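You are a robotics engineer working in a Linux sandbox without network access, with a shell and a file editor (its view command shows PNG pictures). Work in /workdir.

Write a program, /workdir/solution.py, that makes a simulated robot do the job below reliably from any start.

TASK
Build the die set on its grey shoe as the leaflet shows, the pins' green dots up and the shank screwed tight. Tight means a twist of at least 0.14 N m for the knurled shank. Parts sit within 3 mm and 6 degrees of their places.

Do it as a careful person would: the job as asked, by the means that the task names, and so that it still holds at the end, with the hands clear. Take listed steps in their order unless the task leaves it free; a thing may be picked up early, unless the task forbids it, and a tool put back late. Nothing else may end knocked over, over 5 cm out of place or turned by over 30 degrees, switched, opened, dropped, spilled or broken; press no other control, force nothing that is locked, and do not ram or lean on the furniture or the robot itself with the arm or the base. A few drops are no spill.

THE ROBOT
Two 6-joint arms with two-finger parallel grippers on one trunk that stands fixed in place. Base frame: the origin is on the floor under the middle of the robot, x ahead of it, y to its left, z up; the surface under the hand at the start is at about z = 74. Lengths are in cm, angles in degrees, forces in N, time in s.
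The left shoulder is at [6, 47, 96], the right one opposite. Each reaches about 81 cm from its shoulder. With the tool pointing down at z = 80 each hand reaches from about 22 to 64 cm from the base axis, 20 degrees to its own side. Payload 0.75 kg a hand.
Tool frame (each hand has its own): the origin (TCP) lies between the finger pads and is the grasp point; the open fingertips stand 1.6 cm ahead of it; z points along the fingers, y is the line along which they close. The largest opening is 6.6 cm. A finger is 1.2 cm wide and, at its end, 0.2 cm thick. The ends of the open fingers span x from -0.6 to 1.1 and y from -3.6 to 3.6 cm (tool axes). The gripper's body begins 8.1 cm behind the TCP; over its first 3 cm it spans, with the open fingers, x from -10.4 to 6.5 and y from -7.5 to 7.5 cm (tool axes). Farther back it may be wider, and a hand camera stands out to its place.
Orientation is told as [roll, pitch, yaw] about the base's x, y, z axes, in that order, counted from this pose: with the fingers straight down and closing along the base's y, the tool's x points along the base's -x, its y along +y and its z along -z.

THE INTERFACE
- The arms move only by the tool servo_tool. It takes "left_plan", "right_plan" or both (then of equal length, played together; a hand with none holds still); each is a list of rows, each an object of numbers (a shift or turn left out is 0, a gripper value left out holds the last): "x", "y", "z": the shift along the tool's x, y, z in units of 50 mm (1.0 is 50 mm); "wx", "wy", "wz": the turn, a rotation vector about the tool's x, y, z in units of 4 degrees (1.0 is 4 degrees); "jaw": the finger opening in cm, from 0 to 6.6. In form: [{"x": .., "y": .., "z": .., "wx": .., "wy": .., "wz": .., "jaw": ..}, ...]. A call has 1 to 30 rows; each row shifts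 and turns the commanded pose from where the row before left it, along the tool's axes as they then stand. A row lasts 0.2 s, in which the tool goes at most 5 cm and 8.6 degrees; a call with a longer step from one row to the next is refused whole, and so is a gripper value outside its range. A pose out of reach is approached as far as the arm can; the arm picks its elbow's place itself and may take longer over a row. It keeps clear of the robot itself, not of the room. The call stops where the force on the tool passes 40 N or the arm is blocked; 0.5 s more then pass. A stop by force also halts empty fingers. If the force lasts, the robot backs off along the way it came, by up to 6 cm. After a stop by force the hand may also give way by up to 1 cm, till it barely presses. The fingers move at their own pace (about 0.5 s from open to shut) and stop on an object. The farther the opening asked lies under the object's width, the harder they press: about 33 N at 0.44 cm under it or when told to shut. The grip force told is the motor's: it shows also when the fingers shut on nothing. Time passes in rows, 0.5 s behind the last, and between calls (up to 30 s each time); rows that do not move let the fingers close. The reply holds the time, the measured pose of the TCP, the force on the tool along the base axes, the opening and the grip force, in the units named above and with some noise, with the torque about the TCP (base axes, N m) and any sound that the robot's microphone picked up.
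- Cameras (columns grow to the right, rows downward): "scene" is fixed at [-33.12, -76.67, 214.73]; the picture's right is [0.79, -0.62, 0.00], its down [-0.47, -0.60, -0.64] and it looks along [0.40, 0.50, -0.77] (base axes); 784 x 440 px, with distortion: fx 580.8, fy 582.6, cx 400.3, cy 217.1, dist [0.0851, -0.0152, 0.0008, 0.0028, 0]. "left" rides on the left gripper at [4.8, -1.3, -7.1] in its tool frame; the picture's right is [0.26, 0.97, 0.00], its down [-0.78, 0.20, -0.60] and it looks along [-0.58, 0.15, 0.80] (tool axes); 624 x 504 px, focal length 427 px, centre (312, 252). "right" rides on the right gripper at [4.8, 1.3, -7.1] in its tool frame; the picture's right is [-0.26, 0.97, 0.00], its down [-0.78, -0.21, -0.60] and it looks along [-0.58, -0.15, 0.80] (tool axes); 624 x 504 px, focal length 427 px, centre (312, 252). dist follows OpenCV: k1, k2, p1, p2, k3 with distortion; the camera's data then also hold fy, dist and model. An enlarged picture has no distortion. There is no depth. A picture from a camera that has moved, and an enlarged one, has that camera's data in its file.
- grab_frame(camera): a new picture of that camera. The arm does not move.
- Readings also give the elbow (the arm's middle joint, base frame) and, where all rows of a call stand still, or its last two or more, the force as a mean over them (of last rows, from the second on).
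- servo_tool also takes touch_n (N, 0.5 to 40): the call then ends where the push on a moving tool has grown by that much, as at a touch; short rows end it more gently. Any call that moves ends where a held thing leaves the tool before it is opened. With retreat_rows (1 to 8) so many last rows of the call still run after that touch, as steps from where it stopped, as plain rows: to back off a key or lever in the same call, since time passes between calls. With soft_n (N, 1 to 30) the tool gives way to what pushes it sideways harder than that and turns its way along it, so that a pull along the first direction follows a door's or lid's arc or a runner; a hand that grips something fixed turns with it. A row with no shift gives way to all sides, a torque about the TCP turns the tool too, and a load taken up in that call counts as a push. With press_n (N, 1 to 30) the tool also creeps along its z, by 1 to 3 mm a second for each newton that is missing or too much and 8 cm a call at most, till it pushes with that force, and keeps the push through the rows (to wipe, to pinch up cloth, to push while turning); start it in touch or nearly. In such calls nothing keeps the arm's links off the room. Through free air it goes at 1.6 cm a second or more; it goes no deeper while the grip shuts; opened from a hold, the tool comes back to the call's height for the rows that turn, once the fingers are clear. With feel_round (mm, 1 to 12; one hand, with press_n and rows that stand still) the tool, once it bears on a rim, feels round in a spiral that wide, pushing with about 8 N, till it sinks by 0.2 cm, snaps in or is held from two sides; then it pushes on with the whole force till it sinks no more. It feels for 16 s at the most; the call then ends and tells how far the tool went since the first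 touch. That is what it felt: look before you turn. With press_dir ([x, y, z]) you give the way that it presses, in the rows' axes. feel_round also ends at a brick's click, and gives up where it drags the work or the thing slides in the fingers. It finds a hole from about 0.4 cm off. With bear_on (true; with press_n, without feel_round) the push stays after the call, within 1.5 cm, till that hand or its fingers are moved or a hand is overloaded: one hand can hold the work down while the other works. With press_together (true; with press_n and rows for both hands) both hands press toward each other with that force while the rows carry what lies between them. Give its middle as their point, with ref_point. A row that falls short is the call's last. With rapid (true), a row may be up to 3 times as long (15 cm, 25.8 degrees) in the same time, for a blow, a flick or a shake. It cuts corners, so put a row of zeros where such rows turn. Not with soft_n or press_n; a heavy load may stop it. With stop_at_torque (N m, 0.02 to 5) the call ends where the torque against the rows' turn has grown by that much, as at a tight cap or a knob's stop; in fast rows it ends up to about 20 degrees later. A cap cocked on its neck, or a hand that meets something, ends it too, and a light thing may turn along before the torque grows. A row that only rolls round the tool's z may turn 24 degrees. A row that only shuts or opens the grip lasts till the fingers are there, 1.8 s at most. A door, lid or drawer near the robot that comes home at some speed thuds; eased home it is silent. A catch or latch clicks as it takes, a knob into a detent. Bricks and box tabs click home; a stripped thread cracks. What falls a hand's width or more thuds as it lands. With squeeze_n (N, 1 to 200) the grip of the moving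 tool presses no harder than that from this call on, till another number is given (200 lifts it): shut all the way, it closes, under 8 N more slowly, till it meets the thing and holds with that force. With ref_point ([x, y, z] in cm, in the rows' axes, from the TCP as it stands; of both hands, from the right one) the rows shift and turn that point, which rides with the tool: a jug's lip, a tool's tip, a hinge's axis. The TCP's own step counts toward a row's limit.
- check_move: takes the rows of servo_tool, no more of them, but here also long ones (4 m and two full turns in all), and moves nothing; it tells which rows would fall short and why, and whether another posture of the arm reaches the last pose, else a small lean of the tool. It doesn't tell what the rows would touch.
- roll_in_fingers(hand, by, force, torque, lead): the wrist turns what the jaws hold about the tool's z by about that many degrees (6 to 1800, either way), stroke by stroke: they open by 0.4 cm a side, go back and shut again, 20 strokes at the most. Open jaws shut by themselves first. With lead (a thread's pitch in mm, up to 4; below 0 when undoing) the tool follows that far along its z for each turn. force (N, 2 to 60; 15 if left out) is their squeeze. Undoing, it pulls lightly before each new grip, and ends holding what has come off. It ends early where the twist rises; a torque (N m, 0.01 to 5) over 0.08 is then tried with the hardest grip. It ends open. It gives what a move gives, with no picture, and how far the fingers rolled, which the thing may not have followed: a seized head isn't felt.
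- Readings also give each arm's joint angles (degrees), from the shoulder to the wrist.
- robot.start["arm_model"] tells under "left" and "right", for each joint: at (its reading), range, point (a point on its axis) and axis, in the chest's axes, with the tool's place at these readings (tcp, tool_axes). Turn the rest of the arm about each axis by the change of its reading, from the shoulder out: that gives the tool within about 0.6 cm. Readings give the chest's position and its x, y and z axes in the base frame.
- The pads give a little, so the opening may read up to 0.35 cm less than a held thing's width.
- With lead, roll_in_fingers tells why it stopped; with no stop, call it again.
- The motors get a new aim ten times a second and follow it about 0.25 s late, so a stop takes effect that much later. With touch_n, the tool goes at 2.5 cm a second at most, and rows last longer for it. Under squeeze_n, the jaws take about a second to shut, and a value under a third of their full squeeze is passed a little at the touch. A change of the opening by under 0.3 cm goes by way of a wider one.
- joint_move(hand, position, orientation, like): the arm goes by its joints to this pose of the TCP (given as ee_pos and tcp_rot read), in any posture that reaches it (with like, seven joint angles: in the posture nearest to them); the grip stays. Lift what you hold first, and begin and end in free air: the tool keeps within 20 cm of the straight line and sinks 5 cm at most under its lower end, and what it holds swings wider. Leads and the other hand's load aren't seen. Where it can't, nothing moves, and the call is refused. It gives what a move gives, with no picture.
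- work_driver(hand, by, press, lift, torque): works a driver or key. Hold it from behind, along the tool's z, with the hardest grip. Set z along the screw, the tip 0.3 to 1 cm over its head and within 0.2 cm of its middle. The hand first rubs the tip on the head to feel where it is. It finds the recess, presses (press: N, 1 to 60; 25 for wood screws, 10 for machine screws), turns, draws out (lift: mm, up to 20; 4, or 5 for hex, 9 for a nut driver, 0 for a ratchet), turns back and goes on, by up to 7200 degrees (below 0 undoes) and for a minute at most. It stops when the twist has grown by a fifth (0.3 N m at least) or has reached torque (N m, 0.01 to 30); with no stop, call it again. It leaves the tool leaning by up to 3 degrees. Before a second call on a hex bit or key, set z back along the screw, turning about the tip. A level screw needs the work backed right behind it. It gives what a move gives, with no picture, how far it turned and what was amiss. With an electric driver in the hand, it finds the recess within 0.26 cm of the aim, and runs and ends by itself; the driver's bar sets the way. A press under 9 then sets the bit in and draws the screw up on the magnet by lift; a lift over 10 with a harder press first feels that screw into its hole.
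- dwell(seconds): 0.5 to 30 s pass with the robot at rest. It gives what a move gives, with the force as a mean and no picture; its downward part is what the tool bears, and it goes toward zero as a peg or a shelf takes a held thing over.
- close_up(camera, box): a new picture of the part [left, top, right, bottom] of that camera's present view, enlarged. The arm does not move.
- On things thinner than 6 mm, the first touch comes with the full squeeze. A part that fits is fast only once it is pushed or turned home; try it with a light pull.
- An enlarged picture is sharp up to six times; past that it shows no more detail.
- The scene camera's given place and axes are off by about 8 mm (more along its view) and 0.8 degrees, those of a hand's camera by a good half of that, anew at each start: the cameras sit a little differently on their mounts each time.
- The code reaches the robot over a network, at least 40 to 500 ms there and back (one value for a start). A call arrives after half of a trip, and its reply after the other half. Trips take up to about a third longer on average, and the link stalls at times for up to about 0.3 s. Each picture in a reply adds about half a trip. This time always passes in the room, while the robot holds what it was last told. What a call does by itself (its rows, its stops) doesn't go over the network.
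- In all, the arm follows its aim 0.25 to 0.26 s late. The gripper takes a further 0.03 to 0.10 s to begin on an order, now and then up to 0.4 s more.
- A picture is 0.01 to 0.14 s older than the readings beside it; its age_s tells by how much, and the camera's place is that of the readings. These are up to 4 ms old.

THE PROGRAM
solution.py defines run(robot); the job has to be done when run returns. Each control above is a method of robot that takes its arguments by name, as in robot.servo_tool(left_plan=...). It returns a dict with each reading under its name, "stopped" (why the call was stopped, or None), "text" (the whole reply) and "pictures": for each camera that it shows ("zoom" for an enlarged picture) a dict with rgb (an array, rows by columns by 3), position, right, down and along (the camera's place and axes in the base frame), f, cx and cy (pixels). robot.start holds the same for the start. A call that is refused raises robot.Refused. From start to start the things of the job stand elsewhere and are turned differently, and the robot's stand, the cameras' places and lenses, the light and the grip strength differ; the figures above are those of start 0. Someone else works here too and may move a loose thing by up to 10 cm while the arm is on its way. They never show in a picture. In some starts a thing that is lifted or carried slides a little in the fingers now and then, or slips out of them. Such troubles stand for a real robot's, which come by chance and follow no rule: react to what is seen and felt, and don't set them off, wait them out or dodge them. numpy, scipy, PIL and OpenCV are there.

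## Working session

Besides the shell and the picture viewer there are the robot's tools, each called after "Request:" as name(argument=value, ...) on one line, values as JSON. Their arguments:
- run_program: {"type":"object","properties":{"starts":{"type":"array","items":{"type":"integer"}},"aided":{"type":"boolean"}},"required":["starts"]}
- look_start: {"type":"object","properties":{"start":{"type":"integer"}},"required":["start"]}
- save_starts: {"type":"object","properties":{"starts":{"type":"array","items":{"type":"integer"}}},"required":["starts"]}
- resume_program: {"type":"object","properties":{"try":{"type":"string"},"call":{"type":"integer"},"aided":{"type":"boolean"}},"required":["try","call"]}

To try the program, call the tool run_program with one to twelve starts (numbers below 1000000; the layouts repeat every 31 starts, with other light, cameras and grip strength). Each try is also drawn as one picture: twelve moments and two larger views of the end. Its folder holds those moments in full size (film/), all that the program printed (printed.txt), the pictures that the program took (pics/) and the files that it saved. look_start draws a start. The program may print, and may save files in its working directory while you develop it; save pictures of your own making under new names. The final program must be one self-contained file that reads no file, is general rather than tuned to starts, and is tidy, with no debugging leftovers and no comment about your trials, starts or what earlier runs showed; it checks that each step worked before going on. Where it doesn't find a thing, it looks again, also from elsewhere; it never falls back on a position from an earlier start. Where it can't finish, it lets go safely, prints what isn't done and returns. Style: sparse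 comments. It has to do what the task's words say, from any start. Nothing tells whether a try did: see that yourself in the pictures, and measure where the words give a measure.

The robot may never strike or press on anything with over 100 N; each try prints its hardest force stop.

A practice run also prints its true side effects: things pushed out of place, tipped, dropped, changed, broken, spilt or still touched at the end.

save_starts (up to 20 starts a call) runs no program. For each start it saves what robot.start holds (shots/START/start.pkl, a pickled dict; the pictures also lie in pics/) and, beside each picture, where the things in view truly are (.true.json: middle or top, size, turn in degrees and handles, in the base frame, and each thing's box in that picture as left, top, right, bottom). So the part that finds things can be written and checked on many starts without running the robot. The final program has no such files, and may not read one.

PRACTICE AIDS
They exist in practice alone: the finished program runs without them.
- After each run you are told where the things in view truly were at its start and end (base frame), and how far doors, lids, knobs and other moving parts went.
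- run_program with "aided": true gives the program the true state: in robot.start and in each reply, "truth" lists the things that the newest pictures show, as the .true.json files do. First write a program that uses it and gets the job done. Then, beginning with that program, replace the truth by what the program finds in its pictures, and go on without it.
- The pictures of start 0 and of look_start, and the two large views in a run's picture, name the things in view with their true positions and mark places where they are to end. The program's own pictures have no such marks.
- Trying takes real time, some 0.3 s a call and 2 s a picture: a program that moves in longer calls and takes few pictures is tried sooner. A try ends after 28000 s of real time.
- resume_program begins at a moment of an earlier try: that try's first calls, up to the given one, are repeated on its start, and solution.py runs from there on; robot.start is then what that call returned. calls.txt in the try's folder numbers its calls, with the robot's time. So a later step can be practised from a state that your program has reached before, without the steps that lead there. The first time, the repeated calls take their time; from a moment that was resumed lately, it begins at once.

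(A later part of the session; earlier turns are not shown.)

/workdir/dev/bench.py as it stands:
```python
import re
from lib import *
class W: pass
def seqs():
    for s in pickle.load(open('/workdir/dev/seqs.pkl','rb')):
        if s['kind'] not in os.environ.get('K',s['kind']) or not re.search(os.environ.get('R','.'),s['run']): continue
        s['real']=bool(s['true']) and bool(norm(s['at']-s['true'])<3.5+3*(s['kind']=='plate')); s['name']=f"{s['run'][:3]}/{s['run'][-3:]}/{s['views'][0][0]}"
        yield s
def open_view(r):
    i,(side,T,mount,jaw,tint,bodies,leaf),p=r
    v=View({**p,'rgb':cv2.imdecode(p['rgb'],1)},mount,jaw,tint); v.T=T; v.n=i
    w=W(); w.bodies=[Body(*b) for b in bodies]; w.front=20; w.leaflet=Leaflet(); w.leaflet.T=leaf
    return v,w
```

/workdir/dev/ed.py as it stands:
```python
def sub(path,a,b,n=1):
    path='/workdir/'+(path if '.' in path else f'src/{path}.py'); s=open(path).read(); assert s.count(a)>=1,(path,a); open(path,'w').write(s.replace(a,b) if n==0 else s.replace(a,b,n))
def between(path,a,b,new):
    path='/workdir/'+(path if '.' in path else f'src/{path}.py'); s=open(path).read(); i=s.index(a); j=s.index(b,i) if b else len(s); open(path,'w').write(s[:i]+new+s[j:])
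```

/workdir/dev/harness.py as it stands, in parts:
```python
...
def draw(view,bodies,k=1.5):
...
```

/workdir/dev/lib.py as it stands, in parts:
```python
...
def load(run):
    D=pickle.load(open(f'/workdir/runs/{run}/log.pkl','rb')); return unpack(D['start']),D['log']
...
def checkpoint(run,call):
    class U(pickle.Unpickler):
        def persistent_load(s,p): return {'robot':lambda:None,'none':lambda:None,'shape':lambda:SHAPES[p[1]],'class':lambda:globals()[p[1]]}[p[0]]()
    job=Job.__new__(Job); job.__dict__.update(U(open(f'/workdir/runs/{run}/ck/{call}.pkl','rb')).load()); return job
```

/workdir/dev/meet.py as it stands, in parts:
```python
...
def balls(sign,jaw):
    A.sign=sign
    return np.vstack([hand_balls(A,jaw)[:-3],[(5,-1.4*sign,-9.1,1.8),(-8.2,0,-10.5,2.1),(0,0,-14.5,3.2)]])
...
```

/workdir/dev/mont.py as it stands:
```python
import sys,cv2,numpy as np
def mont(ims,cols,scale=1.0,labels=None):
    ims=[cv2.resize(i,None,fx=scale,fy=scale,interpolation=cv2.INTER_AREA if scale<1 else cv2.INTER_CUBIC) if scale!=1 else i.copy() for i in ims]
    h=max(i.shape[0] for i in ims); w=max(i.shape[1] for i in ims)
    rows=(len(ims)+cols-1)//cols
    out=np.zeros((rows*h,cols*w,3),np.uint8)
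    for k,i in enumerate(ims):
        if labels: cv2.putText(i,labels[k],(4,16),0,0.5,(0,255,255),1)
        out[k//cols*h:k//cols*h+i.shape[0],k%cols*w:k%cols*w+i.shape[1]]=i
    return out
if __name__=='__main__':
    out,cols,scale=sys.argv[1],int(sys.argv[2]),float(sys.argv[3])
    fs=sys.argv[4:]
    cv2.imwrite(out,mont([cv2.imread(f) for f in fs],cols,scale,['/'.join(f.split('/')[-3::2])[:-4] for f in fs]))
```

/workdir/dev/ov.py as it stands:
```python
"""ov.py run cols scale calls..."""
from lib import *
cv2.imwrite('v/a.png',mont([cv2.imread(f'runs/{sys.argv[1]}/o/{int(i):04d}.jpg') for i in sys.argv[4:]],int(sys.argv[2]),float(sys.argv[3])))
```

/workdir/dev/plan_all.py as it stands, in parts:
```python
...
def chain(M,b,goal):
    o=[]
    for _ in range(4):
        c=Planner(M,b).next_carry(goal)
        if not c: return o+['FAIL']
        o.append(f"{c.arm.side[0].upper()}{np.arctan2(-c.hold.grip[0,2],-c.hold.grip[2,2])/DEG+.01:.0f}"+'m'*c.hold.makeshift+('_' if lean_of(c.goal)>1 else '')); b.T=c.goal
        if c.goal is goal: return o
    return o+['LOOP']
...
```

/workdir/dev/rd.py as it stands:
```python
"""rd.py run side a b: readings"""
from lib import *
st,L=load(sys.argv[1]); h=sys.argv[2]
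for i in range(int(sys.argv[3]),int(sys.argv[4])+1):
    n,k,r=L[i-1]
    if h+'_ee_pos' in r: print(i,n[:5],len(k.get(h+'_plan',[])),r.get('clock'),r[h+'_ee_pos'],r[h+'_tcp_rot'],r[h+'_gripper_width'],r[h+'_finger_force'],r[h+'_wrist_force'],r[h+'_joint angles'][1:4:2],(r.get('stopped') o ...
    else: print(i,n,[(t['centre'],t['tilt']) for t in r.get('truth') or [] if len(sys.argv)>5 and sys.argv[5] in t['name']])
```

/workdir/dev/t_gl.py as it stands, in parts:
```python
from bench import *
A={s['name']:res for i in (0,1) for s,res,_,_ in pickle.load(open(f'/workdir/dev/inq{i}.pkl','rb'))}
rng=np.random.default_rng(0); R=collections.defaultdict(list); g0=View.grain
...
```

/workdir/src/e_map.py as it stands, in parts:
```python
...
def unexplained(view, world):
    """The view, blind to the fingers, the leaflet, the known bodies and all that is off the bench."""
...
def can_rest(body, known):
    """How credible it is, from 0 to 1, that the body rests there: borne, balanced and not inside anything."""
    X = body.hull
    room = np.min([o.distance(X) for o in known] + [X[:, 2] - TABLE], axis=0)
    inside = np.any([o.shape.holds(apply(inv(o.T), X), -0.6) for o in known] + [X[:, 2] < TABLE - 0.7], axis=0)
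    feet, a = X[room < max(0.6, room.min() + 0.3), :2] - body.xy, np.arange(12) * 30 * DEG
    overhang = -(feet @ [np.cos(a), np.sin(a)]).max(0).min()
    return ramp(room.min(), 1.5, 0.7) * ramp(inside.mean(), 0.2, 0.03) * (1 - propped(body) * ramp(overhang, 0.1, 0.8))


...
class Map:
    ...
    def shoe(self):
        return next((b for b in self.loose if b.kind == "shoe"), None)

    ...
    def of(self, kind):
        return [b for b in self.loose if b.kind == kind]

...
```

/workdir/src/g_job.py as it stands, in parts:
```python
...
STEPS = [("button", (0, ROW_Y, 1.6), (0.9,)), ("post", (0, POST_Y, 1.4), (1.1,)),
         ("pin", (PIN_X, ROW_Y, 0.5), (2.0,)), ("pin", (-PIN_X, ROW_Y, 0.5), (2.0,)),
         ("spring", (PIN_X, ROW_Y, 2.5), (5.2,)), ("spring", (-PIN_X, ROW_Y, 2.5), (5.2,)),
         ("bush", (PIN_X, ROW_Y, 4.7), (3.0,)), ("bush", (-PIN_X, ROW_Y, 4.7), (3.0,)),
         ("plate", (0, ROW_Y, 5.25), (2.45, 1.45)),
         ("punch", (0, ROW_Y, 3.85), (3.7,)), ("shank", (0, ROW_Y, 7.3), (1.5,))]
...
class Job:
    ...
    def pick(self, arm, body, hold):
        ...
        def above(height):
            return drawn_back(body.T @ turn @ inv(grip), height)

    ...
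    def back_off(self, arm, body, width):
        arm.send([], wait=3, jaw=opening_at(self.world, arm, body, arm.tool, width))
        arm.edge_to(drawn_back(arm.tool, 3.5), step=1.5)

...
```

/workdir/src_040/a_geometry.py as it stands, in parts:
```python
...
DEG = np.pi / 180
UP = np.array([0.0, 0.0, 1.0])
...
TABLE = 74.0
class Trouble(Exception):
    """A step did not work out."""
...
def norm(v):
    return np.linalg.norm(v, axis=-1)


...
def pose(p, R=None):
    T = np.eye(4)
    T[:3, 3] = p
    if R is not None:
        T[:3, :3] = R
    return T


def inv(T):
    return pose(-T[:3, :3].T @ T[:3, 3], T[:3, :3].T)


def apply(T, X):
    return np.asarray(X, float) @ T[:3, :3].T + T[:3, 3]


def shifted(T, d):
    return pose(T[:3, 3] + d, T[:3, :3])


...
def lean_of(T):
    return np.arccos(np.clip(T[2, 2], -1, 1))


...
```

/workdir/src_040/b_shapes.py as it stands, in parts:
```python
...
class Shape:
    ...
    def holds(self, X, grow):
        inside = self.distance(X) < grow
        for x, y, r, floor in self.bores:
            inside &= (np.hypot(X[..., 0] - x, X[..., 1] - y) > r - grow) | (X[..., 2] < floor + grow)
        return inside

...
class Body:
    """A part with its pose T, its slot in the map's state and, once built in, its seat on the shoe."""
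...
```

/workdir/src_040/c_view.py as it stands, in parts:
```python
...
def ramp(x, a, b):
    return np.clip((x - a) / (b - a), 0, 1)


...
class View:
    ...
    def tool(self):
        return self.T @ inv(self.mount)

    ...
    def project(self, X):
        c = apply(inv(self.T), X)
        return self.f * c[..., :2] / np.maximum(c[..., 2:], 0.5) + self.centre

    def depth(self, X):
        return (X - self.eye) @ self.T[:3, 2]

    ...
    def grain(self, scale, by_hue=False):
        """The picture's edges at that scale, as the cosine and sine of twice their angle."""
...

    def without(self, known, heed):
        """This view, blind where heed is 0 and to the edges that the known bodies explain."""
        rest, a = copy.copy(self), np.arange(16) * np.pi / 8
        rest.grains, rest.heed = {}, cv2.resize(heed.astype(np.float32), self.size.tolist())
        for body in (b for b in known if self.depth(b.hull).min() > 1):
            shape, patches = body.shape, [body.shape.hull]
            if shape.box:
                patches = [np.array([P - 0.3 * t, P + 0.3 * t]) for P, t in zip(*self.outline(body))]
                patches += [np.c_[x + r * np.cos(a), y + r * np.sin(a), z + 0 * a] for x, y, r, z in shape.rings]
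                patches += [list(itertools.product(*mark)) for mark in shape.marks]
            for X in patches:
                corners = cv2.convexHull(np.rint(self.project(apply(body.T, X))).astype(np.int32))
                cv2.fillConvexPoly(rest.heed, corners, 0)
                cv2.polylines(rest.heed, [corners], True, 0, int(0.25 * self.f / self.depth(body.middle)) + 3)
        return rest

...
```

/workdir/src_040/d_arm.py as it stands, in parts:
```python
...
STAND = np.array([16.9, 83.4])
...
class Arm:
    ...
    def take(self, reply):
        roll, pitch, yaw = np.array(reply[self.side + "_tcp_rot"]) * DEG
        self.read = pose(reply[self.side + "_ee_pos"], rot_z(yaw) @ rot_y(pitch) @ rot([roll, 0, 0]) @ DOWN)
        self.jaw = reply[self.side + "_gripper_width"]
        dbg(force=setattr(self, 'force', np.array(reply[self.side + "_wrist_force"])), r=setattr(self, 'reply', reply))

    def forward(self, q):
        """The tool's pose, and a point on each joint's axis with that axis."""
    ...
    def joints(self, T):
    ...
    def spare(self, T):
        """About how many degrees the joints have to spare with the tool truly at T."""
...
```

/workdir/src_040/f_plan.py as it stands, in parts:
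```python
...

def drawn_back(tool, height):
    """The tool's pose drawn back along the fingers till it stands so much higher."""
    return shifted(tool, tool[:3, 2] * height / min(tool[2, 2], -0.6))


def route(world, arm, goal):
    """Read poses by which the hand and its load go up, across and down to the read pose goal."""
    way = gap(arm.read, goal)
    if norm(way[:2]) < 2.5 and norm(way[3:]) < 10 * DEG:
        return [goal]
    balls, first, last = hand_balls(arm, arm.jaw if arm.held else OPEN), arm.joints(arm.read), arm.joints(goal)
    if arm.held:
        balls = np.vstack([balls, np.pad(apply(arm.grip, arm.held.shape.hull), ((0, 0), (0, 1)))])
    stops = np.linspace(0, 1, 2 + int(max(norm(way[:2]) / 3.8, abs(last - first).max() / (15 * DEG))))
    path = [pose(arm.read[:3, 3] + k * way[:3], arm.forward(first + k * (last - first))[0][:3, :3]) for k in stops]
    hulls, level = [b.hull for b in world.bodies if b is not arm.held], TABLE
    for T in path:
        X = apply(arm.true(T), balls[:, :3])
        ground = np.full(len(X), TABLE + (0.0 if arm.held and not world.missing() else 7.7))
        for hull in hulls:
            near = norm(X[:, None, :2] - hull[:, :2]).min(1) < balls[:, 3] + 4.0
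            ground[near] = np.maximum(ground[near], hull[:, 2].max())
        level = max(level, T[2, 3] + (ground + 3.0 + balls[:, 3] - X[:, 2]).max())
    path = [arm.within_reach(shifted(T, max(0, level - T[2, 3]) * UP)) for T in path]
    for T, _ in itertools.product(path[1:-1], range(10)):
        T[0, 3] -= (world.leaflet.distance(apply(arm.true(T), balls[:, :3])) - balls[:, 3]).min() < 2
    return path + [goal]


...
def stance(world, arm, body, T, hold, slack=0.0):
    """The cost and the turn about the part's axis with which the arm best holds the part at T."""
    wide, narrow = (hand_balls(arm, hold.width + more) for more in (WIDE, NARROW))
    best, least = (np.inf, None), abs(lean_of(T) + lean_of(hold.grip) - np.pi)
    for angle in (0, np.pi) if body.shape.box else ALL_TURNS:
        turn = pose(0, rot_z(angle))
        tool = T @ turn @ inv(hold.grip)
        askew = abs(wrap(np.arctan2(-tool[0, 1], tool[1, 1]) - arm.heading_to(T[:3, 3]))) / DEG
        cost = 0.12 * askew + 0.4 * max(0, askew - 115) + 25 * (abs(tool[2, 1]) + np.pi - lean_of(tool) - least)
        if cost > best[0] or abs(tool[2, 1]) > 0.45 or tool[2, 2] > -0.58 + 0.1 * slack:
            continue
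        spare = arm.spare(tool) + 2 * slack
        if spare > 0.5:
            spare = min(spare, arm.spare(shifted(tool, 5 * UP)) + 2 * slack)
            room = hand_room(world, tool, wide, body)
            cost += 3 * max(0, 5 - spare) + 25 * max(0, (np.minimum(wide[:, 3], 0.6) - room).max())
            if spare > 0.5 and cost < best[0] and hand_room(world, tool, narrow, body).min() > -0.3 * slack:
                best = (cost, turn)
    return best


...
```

View /workdir/v/a.png

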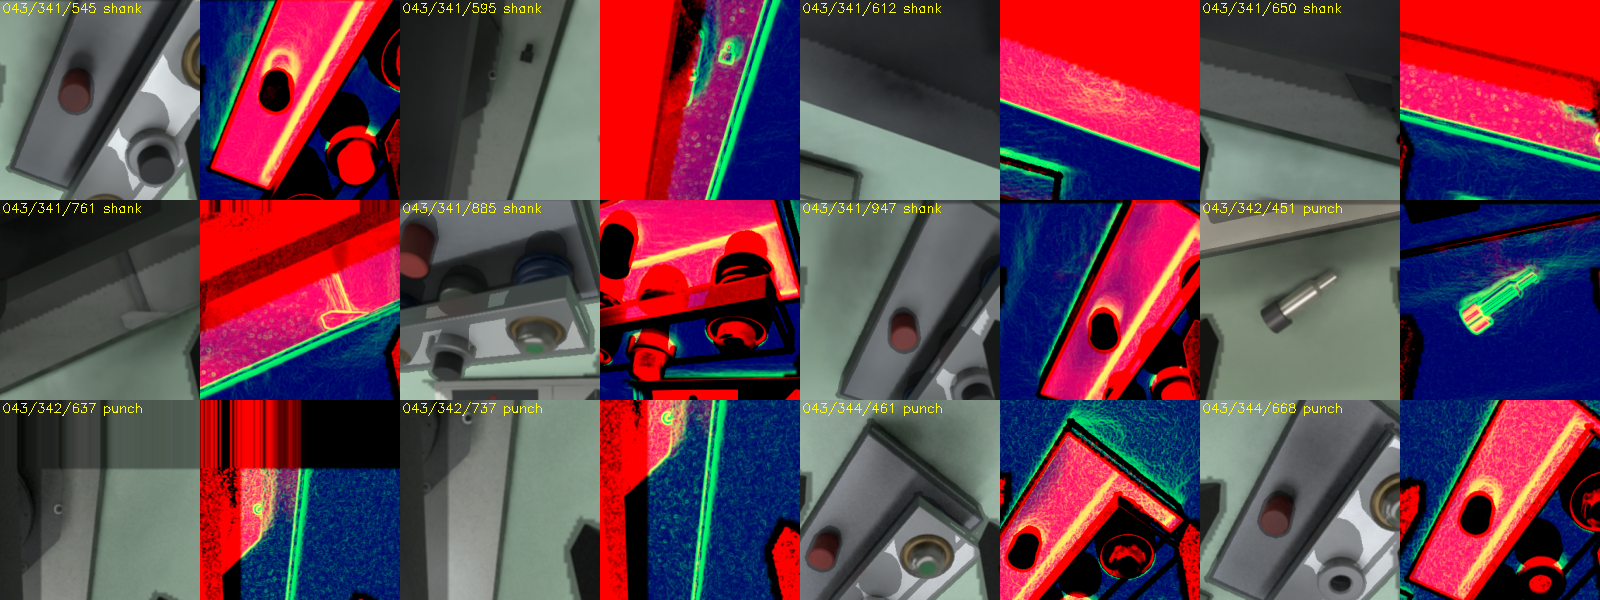

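```bash
cd /workdir; cd dev; python3 - <<'E'
from ed import *
sub('c_view','''    def without(self, known, heed):
        """This view, blind where heed is 0 and to the edges that the known bodies explain."""
        rest, a = copy.copy(self), np.arange(16) * np.pi / 8
        rest.grains, rest.heed = {}, cv2.resize(heed.astype(np.float32), self.size.tolist())
''','''    def shading(self):
        """Where the light changes as gradually as at the edge of a shadow, from 0 to 1."""
        tone = self.tones[False].mean(2)
        slope = np.dstack([cv2.Sobel(tone, cv2.CV_32F, i, 1 - i) / 8 for i in (1, 0)])
        broad = cv2.GaussianBlur(slope, (0, 0), 3)
        crisp = np.sqrt(cv2.GaussianBlur(norm(slope - broad) ** 2, (0, 0), 3) + 1e-5)
        return ramp(norm(broad) / crisp, 1.6, 2.6)

    def without(self, known, heed):
        """This view, blind where heed is 0, to shadows and to the edges that the known bodies explain."""
        rest, a = copy.copy(self), np.arange(16) * np.pi / 8
        rest.grains, rest.heed = {}, cv2.resize(heed.astype(np.float32), self.size.tolist()) * (1 - self.shading())
''')
sub('e_map','''    inside = np.any([o.shape.holds(apply(inv(o.T), X), -0.6) for o in known] + [X[:, 2] < TABLE - 0.7], axis=0)
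''','''    inside = [o.shape.holds(apply(inv(o.T), X), -0.3 if o.kind == "plate" else -0.6) for o in known]
    inside = np.any(inside + [X[:, 2] < TABLE - 0.7], axis=0)
''')
E
cd ..; cat > dev/t_ph.py <<'E'
from bench import *
ims=[]
want=sys.argv[1:]
for s in seqs():
    if s['name'] not in want: continue
    v,w=open_view(s['views'][min(1,len(s['views'])-1)]); rest=unexplained(v,w); at=s['at']
    r=int(5*v.f/v.depth(at)); row=[]
    for img in (v.rgb,np.dstack([v.shading()*255,np.hypot(*rest.grain(.5)).repeat(2,0).repeat(2,1)*255,rest.heed*80])):
        row.append(cv2.resize(cv2.getRectSubPix(draw(v,[],1,img=img),(2*r,2*r),tuple(map(float,v.project(at)))),(180,180),interpolation=cv2.INTER_AREA))
    im=np.hstack(row); cv2.putText(im,f"{s['name']} {s['kind']}",(2,12),0,.42,(0,255,255),1); ims.append(im)
cv2.imwrite('/workdir/v/a.png',mont(ims,4,1))
E
python3 dev/t_ph.py 043/341/545 043/341/885 043/344/461 043/344/668 040/424/247 021/106/98 021/104/80 036/210/40 039/340/44 021/105/84 039/332/357 043/342/451
```

```text
(no output)
```

View /workdir/v/a.png

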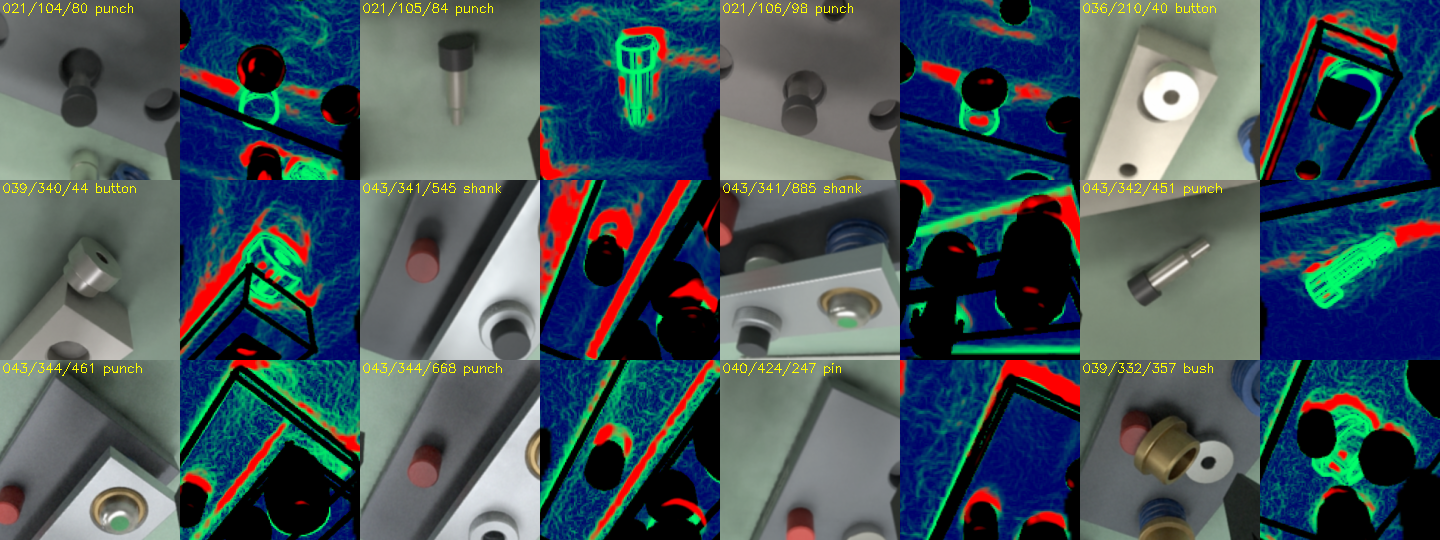

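```bash
cd /workdir; cd dev; python3 - <<'E'
from ed import *
between('c_view','''        tone = self.tones[False].mean(2)
''','''    def without(''','''        slope = np.dstack([cv2.Sobel(self.tones[False], cv2.CV_32F, i, 1 - i) / 8 for i in (1, 0)])
        fine, broad = (norm(cv2.GaussianBlur(slope, (0, 0), width)) for width in (0.7, 3.5))
        return ramp(broad, 0.003, 0.008) * ramp(cv2.dilate(fine - 1.2 * broad, np.ones((5, 5))), 0.016, 0.007)

''')
E
cd ..; grep -n "def shading" -A10 src/c_view.py; python3 dev/t_ph.py 043/341/545 043/341/885 043/344/461 043/344/668 040/424/247 021/106/98 021/104/80 036/210/40 039/340/44 021/105/84 039/332/357 043/342/451
```

```text
162:    def shading(self):
163-        """Where the light changes as gradually as at the edge of a shadow, from 0 to 1."""
164-        slope = np.dstack([cv2.Sobel(self.tones[False], cv2.CV_32F, i, 1 - i) / 8 for i in (1, 0)])
165-        fine, broad = (norm(cv2.GaussianBlur(slope, (0, 0), width)) for width in (0.7, 3.5))
166-        return ramp(broad, 0.003, 0.008) * ramp(cv2.dilate(fine - 1.2 * broad, np.ones((5, 5))), 0.016, 0.007)
167-
168-    def without(self, known, heed):
169-        """This view, blind where heed is 0, to shadows and to the edges that the known bodies explain."""
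170-        rest, a = copy.copy(self), np.arange(16) * np.pi / 8
171-        rest.grains, rest.heed = {}, cv2.resize(heed.astype(np.float32), self.size.tolist()) * (1 - self.shading())
172-        for body in (b for b in known if self.depth(b.hull).min() > 1):
```

View /workdir/v/a.png

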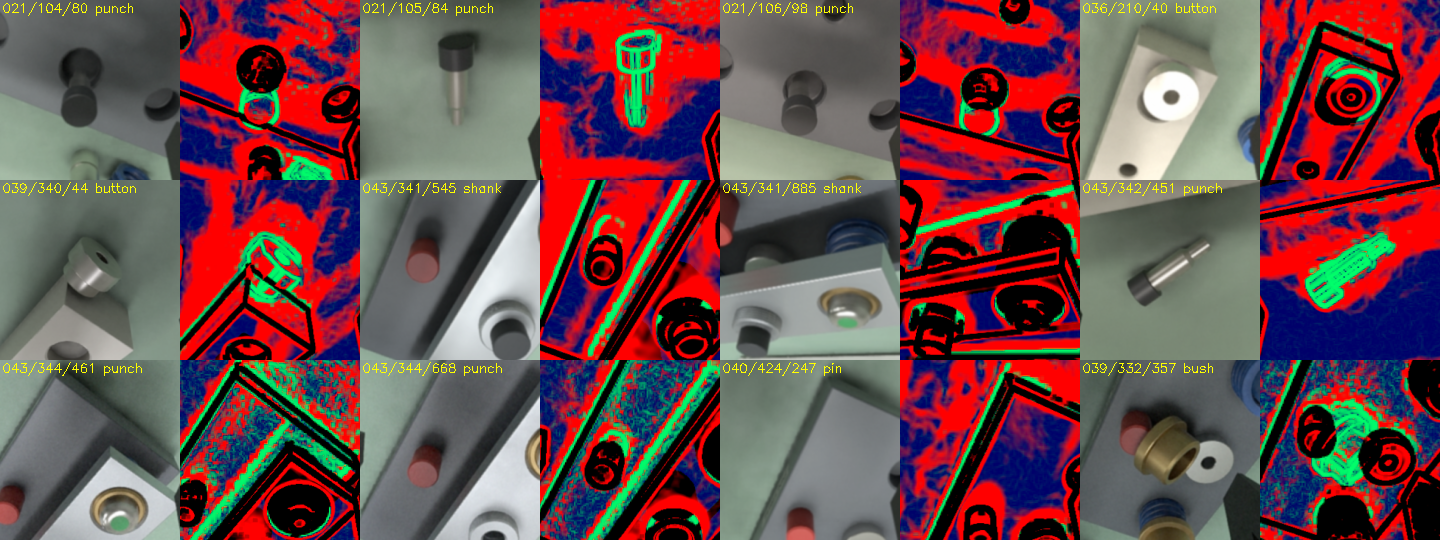

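```bash
cd /workdir; cd dev; python3 - <<'E'
from ed import *
sub('c_view','fine - 1.2 * broad, np.ones((5, 5))), 0.016, 0.007)','fine - 1.6 * broad, np.ones((5, 5))), 0.009, 0.002)')
E
cd ..
cat > dev/r_inq.py <<'E'
from lib import *
A=sum((pickle.load(open(f'/workdir/dev/inq{i}.pkl','rb')) for i in (0,1)),[]); R=collections.defaultdict(list); ims=[]
for s,res,im,t in A:
    b=Body(s['kind'],res[-1][0]); lean=lean_of(b.T)/DEG
    ok=s['true'] and norm(b.middle-s['true'])<1.7 and (abs(lean-s['tilt'])<12 or s['kind']=='spring' and abs(180-lean-s['tilt'])<12)
    key='ok' if ok else 'WRONG' if s['real'] else 'phantom'
    R[s['kind'],key].append((res[-1][1],f"{res[-1][1]:.2f}"+'L'*bool(b.glints)+(f"[{s['name']} e{norm(b.middle-s['true']):.1f} {lean:.0f}/{s['tilt']:.0f}]" if key=='WRONG' else '')))
    if key=='WRONG' or key=='phantom' and res[-1][1]>.42 or key=='ok' and res[-1][1]<.6: cv2.putText(im,key+' '+s['kind'],(2,172),0,.45,(0,255,255),1); ims.append(im)
for k in sorted(R): print(*k,len(R[k]),':',' '.join(x for _,x in (sorted(R[k])[:12] if k[1]=='ok' else sorted(R[k])[-10:])))
print('time',max(a[3] for a in A)); ims and cv2.imwrite('/workdir/v/a.png',mont(ims[:20],10,1))
E
K="shank punch pin" dev/inq
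```

```text
Still running in the background as job /tmp/bash_jobs.1000/4d352afbb953 (pid 12960).
```

```bash
cd /workdir; cat /tmp/bash_jobs.1000/4d352afbb953/stdout /tmp/bash_jobs.1000/4d352afbb953/stderr
```

```text
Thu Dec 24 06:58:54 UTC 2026
pin ok 24 : 0.85L 0.90L 0.91L 0.94L 0.95L 0.97L 0.98L 0.98L 1.01L 1.01L 1.01L 1.03L
pin phantom 3 : 0.49 0.50 0.59
punch ok 29 : 0.53 0.56L 0.57L 0.57L 0.58L 0.59 0.60L 0.61L 0.62 0.62L 0.62L 0.63
punch phantom 20 : 0.22 0.25 0.26 0.26L 0.26 0.26 0.29 0.31 0.35L 0.72L
shank ok 26 : 0.85 1.08 1.09 1.12 1.13 1.19 1.19 1.20 1.20 1.20 1.21 1.21
shank phantom 32 : 0.41 0.41 0.41 0.41 0.41 0.42 0.43 0.43 0.44 0.48
time 43.36947464942932
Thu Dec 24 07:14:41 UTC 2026
```

View /workdir/v/a.png

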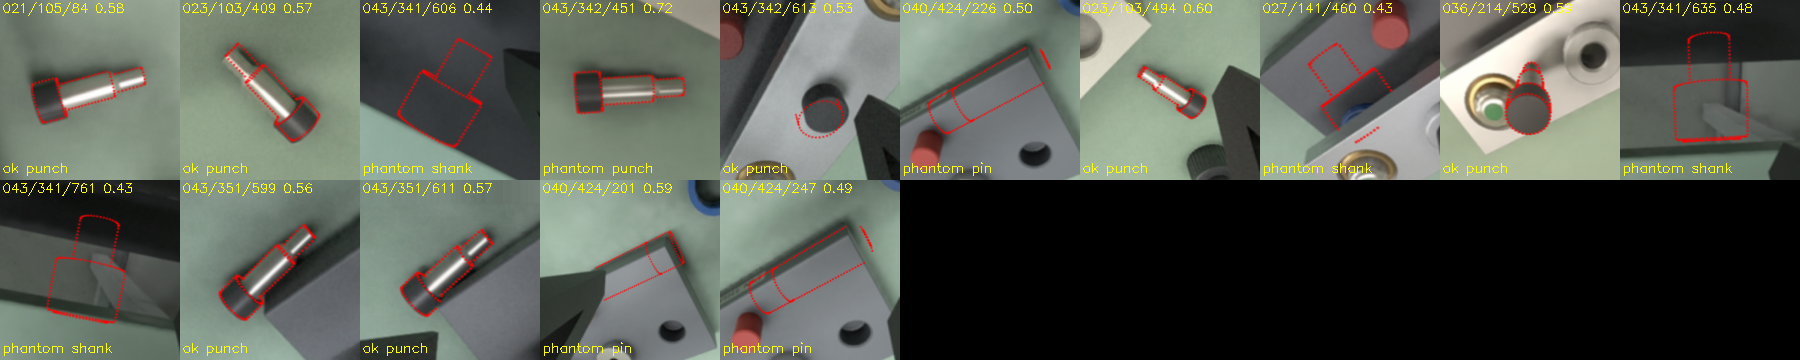

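```bash
cd /workdir; (K="button post bush spring" dev/inq > dev/inq.out 2>&1 &) ; python3 dev/rd.py 043_start350 right 522 532 | cut -c1-190; python3 dev/rd.py 043_start350 left 556 563 | cut -c1-190; python3 dev/ov.py 043_start350 4 0.4 515 521 545 550 575; ls runs/043_start350/o | awk '$1>"0510" && $1<"0600"' | tr '\n' ' '
```

```text
522 grab_frame []
523 servo 8 1413.2 [25.58, -9.42, 82.47] [-3.8, -46.1, 17.8] 5.15 0.1 [-0.2, -2.9, 2.9] [24.2, 120.9] 
524 servo 8 1414.2 [25.58, -9.4, 82.47] [-3.8, -46.1, 17.8] 5.15 0.1 [-1.4, -2.1, 2.6] [24.2, 120.8] 
525 servo 8 1415.2 [25.58, -9.39, 82.47] [-3.8, -46.1, 17.8] 5.15 0.1 [-0.4, -2.3, 2.0] [24.2, 120.8] 
526 servo 8 1416.2 [25.59, -9.38, 82.47] [-3.8, -46.1, 17.8] 5.15 0.1 [-0.6, -2.1, 2.6] [24.3, 120.8] 
527 servo 8 1417.2 [25.59, -9.37, 82.47] [-3.8, -46.1, 17.8] 5.15 0.0 [-1.5, -2.9, 1.8] [24.3, 120.8] 
528 servo 8 1418.2 [25.58, -9.35, 82.49] [-3.7, -46.1, 17.7] 5.15 0.0 [-1.3, -1.7, 0.8] [24.3, 120.8] 
529 servo 9 1419.2 [25.58, -9.35, 82.49] [-3.7, -46.1, 17.7] 5.15 0.1 [-0.5, -2.8, 1.0] [24.3, 120.8] 
530 servo 9 1420.2 [25.58, -9.34, 82.49] [-3.7, -46.1, 17.7] 5.15 0.0 [-0.3, -1.5, 1.9] [24.3, 120.8] 
531 servo 9 1421.2 [25.59, -9.33, 82.49] [-3.7, -46.1, 17.7] 5.15 0.1 [-1.3, -1.9, 1.8] [24.3, 120.8] 
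532 servo 9 1422.2 [25.59, -9.33, 82.49] [-3.7, -46.1, 17.7] 5.15 0.1 [-0.4, -1.4, 2.2] [24.3, 120.7] 
556 servo 0 1450.4 [27.55, 45.82, 108.05] [2.0, 0.5, 0.1] 6.59 0.1 [1.5, -0.3, 0.6] [-26.5, 111.8] 
557 servo 0 1451.4 [27.55, 45.82, 108.05] [2.0, 0.5, 0.1] 6.59 0.1 [1.3, -0.2, 0.1] [-26.6, 111.8] 
558 servo 0 1452.4 [27.55, 45.82, 108.05] [2.0, 0.5, 0.1] 6.59 0.0 [1.2, -1.4, -0.8] [-26.6, 111.8] 
559 servo 0 1453.4 [27.55, 45.82, 108.05] [2.0, 0.5, 0.1] 6.59 0.0 [0.4, -0.2, -1.3] [-26.6, 111.8] 
560 servo 0 1454.4 [27.55, 45.82, 108.05] [2.0, 0.5, 0.1] 6.59 0.1 [1.1, -0.3, 0.2] [-26.6, 111.8] 
561 servo 0 1455.4 [27.55, 45.82, 108.05] [2.0, 0.5, 0.1] 6.59 0.0 [0.8, -0.8, -0.1] [-26.6, 111.8] 
562 servo 0 1456.4 [27.55, 45.82, 108.05] [2.0, 0.4, 0.1] 6.59 0.0 [1.0, -0.1, 0.3] [-26.6, 111.8] 
563 servo 0 1457.4 [27.55, 45.82, 108.05] [2.0, 0.4, 0.1] 6.59 0.2 [1.4, -0.6, -0.3] [-26.6, 111.8] 
0510.jpg 0512.jpg 0515.jpg 0522.jpg 0544.jpg 0551.jpg 0574.jpg 0581.jpg [ WARN:0@0.134] global loadsave.cpp:275 findDecoder imread_('runs/043_start350/o/0521.jpg'): can't open/read file: check file path/integrity
[ WARN:0@0.134] global loadsave.cpp:275 findDecoder imread_('runs/043_start350/o/0545.jpg'): can't open/read file: check file path/integrity
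[ WARN:0@0.134] global loadsave.cpp:275 findDecoder imread_('runs/043_start350/o/0550.jpg'): can't open/read file: check file path/integrity
[ WARN:0@0.134] global loadsave.cpp:275 findDecoder imread_('runs/043_start350/o/0575.jpg'): can't open/read file: check file path/integrity
Traceback (most recent call last):
  File "/workdir/dev/ov.py", line 3, in <module>
    cv2.imwrite('v/a.png',mont([cv2.imread(f'runs/{sys.argv[1]}/o/{int(i):04d}.jpg') for i in sys.argv[4:]],int(sys.argv[2]),float(sys.argv[3])))
                          ~~~~^^^^^^^^^^^^^^^^^^^^^^^^^^^^^^^^^^^^^^^^^^^^^^^^^^^^^^^^^^^^^^^^^^^^^^^^^^^^^^^^^^^^^^^^^^^^^^^^^^^^^^^^^^^^^^^^^^
  File "/workdir/dev/mont.py", line 3, in mont
    ims=[cv2.resize(i,None,fx=scale,fy=scale,interpolation=cv2.INTER_AREA if scale<1 else cv2.INTER_CUBIC) if scale!=1 else i.copy() for i in ims]
         ~~~~~~~~~~^^^^^^^^^^^^^^^^^^^^^^^^^^^^^^^^^^^^^^^^^^^^^^^^^^^^^^^^^^^^^^^^^^^^^^^^^^^^^^^^^^^^^^^
cv2.error: OpenCV(4.12.0) /io/opencv/modules/imgproc/src/resize.cpp:4208: error: (-215:Assertion failed) !ssize.empty() in function 'resize'
```

```bash
cd /workdir; python3 - <<'E'
import sys; sys.path.insert(0,'dev')
from lib import *
import re
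st,L=load('043_start350')
for i,side in ((518,'right'),(524,'right'),(547,'left'),(560,'left'),(590,'left'),(640,'left')):
    r=L[i-1][2]; t=r['text']; print(i,r[side+'_ee_pos'],r[side+'_tcp_rot'],r[side+'_joint angles'],r[side+'_elbow'],r['stopped']); 
print(L[523][2]['text'][:330]); print(L[559][2]['text'][:330])
job=checkpoint('043_start350',542)
for i,a in ((524,1),(560,0),(590,0),(640,0),(670,0),(715,1)):
    arm=job.arms[a]; arm.take(L[i-1][2]); X=apply(arm.read,arm.balls[:,:3]); beyond=X[:,::2]-STAND
    stand=norm(np.maximum(beyond,0))+np.minimum(beyond.max(1),0)-arm.balls[:,3]; k=stand.argmin(); q=arm.joints(arm.read)
    print(i,arm.spare(arm.tool),stand.min(),arm.balls[k],X[k],q/DEG,'wrist',arm.forward(q)[1][3])
E
```

```text
518 [25.56, -9.49, 82.45] [-4.0, -46.1, 17.9] [80.9, 24.2, 0.0, 121.0, -75.0, 44.0, 126.2] [8.81, -29.51, 120.9] None
524 [25.58, -9.4, 82.47] [-3.8, -46.1, 17.8] [80.9, 24.2, 0.0, 120.8, -75.0, 44.0, 126.2] [8.81, -29.51, 120.9] None
547 [27.56, 45.82, 108.03] [2.0, 0.5, 0.1] [4.9, -26.5, 0.0, 111.8, -2.0, 95.5, 4.8] [-1.99, 47.7, 125.51] None
560 [27.55, 45.82, 108.05] [2.0, 0.5, 0.1] [4.9, -26.6, 0.0, 111.8, -2.0, 95.5, 4.8] [-2.09, 47.71, 125.49] None
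590 [24.36, -7.66, 83.26] [-17.6, -47.9, 28.2] [86.9, 56.8, 0.0, 55.7, -52.0, 77.3, 124.0] [7.5, 18.69, 107.48] None
640 [25.01, -7.76, 83.14] [-19.1, -47.1, 29.4] [86.1, 56.4, 0.0, 56.4, -52.2, 75.6, 124.8] [7.9, 18.81, 107.6] None
clock: 1414.2
left_ee_pos: [27.6, 45.8, 107.92]
left_tcp_rot: [2.1, 0.7, 0.0]
left_wrist_force: [2.4, -1.3, -0.7]
left_torque: [0.01, -0.07, 0.03]
left_gripper_width: 6.59
left_finger_force: 0.1
left_joint angles: [5.0, -26.3, 0.0, 111.8, -2.0, 95.4, 4.8]
left_elbow: [-1.9, 47.7, 125.5]
right_ee_pos: [25.58, -9.4, 82.47]
right_t
clock: 1454.4
left_ee_pos: [27.55, 45.82, 108.05]
left_tcp_rot: [2.0, 0.5, 0.1]
left_wrist_force: [1.1, -0.3, 0.2]
left_torque: [0.0, -0.06, 0.04]
left_gripper_width: 6.59
left_finger_force: 0.1
left_joint angles: [4.9, -26.6, 0.0, 111.8, -2.0, 95.5, 4.8]
left_elbow: [-2.09, 47.71, 125.49]
right_ee_pos: [25.96, -9.28, 82.48]
rig
524 -9.116983916017295 -1.750293325299873 [ 5.4  1.4 -8.   2.4] [ 16.013 -10.448  84.05 ] [ 80.957  35.443 109.656 -75.143  43.999 126.358] wrist [ 11.496 -12.531  96.296]
560 28.182879268407184 24.91993195774658 [ 0.72 -3.52  1.62  0.05] [ 26.821  42.357 106.314] [ -4.939 -15.358 100.53    1.957  95.498  -4.855] wrist [ 27.725  45.123 128.01 ]
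590 -4.796577458298293 -1.1505108152732162 [ 5.4 -1.4 -8.   2.4] [ 15.394 -11.237  84.649] [ -86.886   67.982   44.419   51.994   77.321 -123.999] wrist [ 9.057 -9.013 96.023]
640 -4.823338383996235 -1.1579184230618238 [ 5.4 -1.4 -8.   2.4] [ 16.055 -11.32   84.642] [ -86.162   67.731   45.      52.166   75.798 -124.85 ] wrist [ 9.757 -8.853 95.987]
670 -5.072382421205054 -1.2149159418168067 [ 5.4 -1.4 -8.   2.4] [ 16.103 -12.036  84.585] [ -85.792   75.752   27.861   48.279   87.567 -108.938] wrist [ 10.325 -11.648  96.456]
715 -8.695386183298975 -1.6797125569139901 [ 5.4  1.4 -8.   2.4] [ 17.116 -11.538  84.087] [ 74.321  32.827 113.889 -77.983  29.12  131.247] wrist [ 14.941 -15.184  96.604]
```

```bash
cd /workdir; cd dev; python3 - <<'E'
from ed import *
between('f_plan','def drawn_back(','def route(','''def drawn_back(arm, tool, height):
    """The tool's pose so much higher: drawn back along the fingers, or more steeply where the arm lacks room."""
    back = tool[:3, 2] * height / min(tool[2, 2], -0.6)
    return max((shifted(tool, back * [k, k, 1]) for k in np.linspace(1, 0, 6)), key=lambda T: min(arm.spare(T), 0.0))


''')
sub('g_job','return drawn_back(body.T @ turn','return drawn_back(arm, body.T @ turn')
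sub('g_job','drawn_back(arm.tool, 3.5)','drawn_back(arm, arm.tool, 3.5)')
E
cd ..; grep -n "drawn_back" src/*; grep -n "def build_next" -A22 src/g_job.py; sleep 500; cat dev/inq.out
```

```text
src/f_plan.py:52:def drawn_back(arm, tool, height):
src/g_job.py:187:            return drawn_back(arm, body.T @ turn @ inv(grip), height)
src/g_job.py:286:        arm.edge_to(drawn_back(arm, arm.tool, 3.5), step=1.5)
345:    def build_next(self):
346-        kind, last = self.steps[0][0], "it does not stay there"
347-        for arm in self.arms:
348-            arm.wary = 0.0
349-        for _ in range(12):
350-            try:
351-                self.empty_hands()
352-                bodies = self.take_stock(kind)
353-                if not bodies:
354-                    last = "it or the shoe is not to be found"
355-                    break
356-                done = self.advance(bodies)
357-                if done:
358-                    return self.steps.remove(done)
359-            except Trouble as trouble:
360-                dbg('TROUBLE', trouble)
361-                print(f"Setback: {trouble}.")
362-                last = trouble
363-        raise Trouble(f"the {kind} did not get to its place: {last}")
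364-
365-    # -------- screwing
366-
367-    def around_shank(self, arm, roll, height=0.0):
```

```bash
cd /workdir; cd dev; python3 - <<'E'
from ed import *
between('f_plan','def drawn_back(','def route(','''def drawn_back(tool, height):
    """The tool's pose drawn back along the fingers till it stands so much higher."""
    return shifted(tool, tool[:3, 2] * height / min(tool[2, 2], -0.6))


''')
sub('g_job','return drawn_back(arm, body.T @ turn','return drawn_back(body.T @ turn')
sub('g_job','drawn_back(arm, arm.tool, 3.5)','drawn_back(arm.tool, 3.5)')
sub('g_job','''                print(f"Setback: {trouble}.")
                last = trouble
        raise Trouble(f"the {kind} did''','''                print(f"Setback: {trouble}.")
                last = trouble
            if self.patience < 0:
                break
        raise Trouble(f"the {kind} did''')
E
cd ..; while pgrep -f t_inq.py >/dev/null; do sleep 5; done; sleep 5; cat dev/inq.out; cat dev/plan_all.py | head -30
```

```text
bush ok 22 : 0.55 0.55 0.59 0.62 0.62 0.63 0.92 0.93 1.01 1.02 1.13 1.14
button ok 32 : 0.50L 0.52L 0.55L 0.56L 0.60L 0.61L 0.61L 0.64 0.65L 0.68L 0.69L 0.70L
button phantom 34 : 0.25 0.26L 0.26 0.26 0.29L 0.31L 0.32 0.43L 0.49L 0.53L
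post WRONG 1 : 0.63[043/351/91 e0.6 3/180]
post ok 21 : 0.55 0.64 0.68 0.83 0.86 0.88 0.88 0.91 0.91 0.92 0.93 0.95
spring WRONG 1 : 1.03[021/104/126 e3.0 1/90]
spring ok 21 : 0.71 0.88 0.93 0.94 0.95 0.97 1.01 1.03 1.04 1.05 1.07 1.08
time 42.93845891952515
from lib import *
def world_of(s):
    st=pickle.load(open(f'shots/{s}/start.pkl','rb')); arms=[Arm(Fake(st),h) for h in ('left','right')]; M=Map(arms)
    for b in true_bodies(s): M.add(b,spread_of())
    for t in true_things(s):
        if t['name']=='leaflet':
            y=wrap(t['yaw']*DEG,np.pi/2); M.leaflet.T=pose([*t['centre'][:2],74],rot_z(y))@pose([-9,0,0])
    return M
def chain(M,b,goal):
    o=[]
    for _ in range(4):
        c=Planner(M,b).next_carry(goal)
        if not c: return o+['FAIL']
        o.append(f"{c.arm.side[0].upper()}{np.arctan2(-c.hold.grip[0,2],-c.hold.grip[2,2])/DEG+.01:.0f}"+'m'*c.hold.makeshift+('_' if lean_of(c.goal)>1 else '')); b.T=c.goal
        if c.goal is goal: return o
    return o+['LOOP']
if __name__=='__main__':
  for s in range(int(sys.argv[1]),31,2):
    M=world_of(s); out=[]; t0=time.time()
    for kind,seat,_ in STEPS:
        c=M.of(kind)
        if not c: out.append('?'); continue
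        b=max(c,key=lambda b:norm(b.middle-M.arms[0].shoulder)); o=chain(M,b,M.shoe.T@pose(seat))
        out.append(kind[:2]+':'+'>'.join(o)); M.build_in(b,pose(seat))
    print(f'{s:2d}',' '.join(o for o in out if o[3:] not in ('L0','L4','L8')),round(time.time()-t0))
```

```bash
cd /workdir; cp v/a.png v/b.png; export OMP_NUM_THREADS=1 OPENBLAS_NUM_THREADS=1; pa(){ (python3 dev/plan_all.py 0 > /tmp/p0 & python3 dev/plan_all.py 1 > /tmp/p1; wait; cat /tmp/p0 /tmp/p1 | sed -E 's/ [0-9]+$//' | sort -n > $1); }; pa /tmp/before; cd dev; python3 - <<'E'
from ed import *
sub('f_plan','''            spare = min(spare, arm.spare(shifted(tool, 5 * UP)) + 2 * slack)
''','''            on_the_way = min(arm.spare(shifted(tool, 5 * UP)), arm.spare(drawn_back(tool, 6)) + 4.5)
            spare = min(spare, on_the_way + 2 * slack)
''')
E
cd ..; pa /tmp/after; diff /tmp/before /tmp/after; wc -l /tmp/after; grep -c -E "FAIL|LOOP" /tmp/after; dev/f 043_start351 "DROP post" 16; python3 - <<'E'
import sys; sys.path.insert(0,'dev')
from plan_all import *
job=checkpoint('043_start350',542); M=job.world
for a in job.arms: a.wary=0
b=M.of('shank')[0]; print(chain(M,b,M.shoe.T@pose(STEPS[-1][1])))
E
```

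```text
31 /tmp/after
0
[86] DROP post 7
[87] TROUBLE the post has slipped out of the hand
[91] examine post [32.44 -4.46 75.2] 1.92 0.59 ([32.5, -4.4, 75.6], 180, -99.0)
[93] examine post [32.64 -4.41 75.] 2.61 0.60 ([32.5, -4.4, 75.6], 180, -99.0)
[95] examine post [32.64 -4.4 75.02] 2.65 0.60 ([32.5, -4.4, 75.6], 180, -99.0)
[95] ===== post left 0 0.0 [32.64 -4.4] 0 -> [37.2 15.4 75.3] 0 4
[97] TROUBLE the post is not where it was
[101] examine post [32.4 -4.4 75.2] 2.27 0.65 ([32.5, -4.4, 75.6], 180, -99.0)
[103] examine post [32.63 -4.32 75.2] 2.81 0.65 ([32.5, -4.4, 75.6], 180, -99.0)
[105] examine post [32.64 -4.4 75.01] 2.59 0.63 ([32.5, -4.4, 75.6], 180, -99.0)
[105] ===== post left 0 0.0 [32.64 -4.4] 0 -> [37.2 15.4 75.3] 0 4
[107] TROUBLE the post is not where it was
[111] examine post [32.4 -4.45 75.35] 1.53 0.58 ([32.5, -4.4, 75.6], 180, -99.0)
[113] examine post [32.63 -4.3 75.28] 2.95 0.64 ([32.5, -4.4, 75.6], 180, -99.0)
[115] examine post [32.63 -4.3 75.28] 2.95 0.63 ([32.5, -4.4, 75.6], 180, -99.0)
[128] examine post [32.65 -4.54 75.7] 178.79 0.86 ([32.5, -4.4, 75.6], 180, -99.0)
['L-44', 'L0']
```

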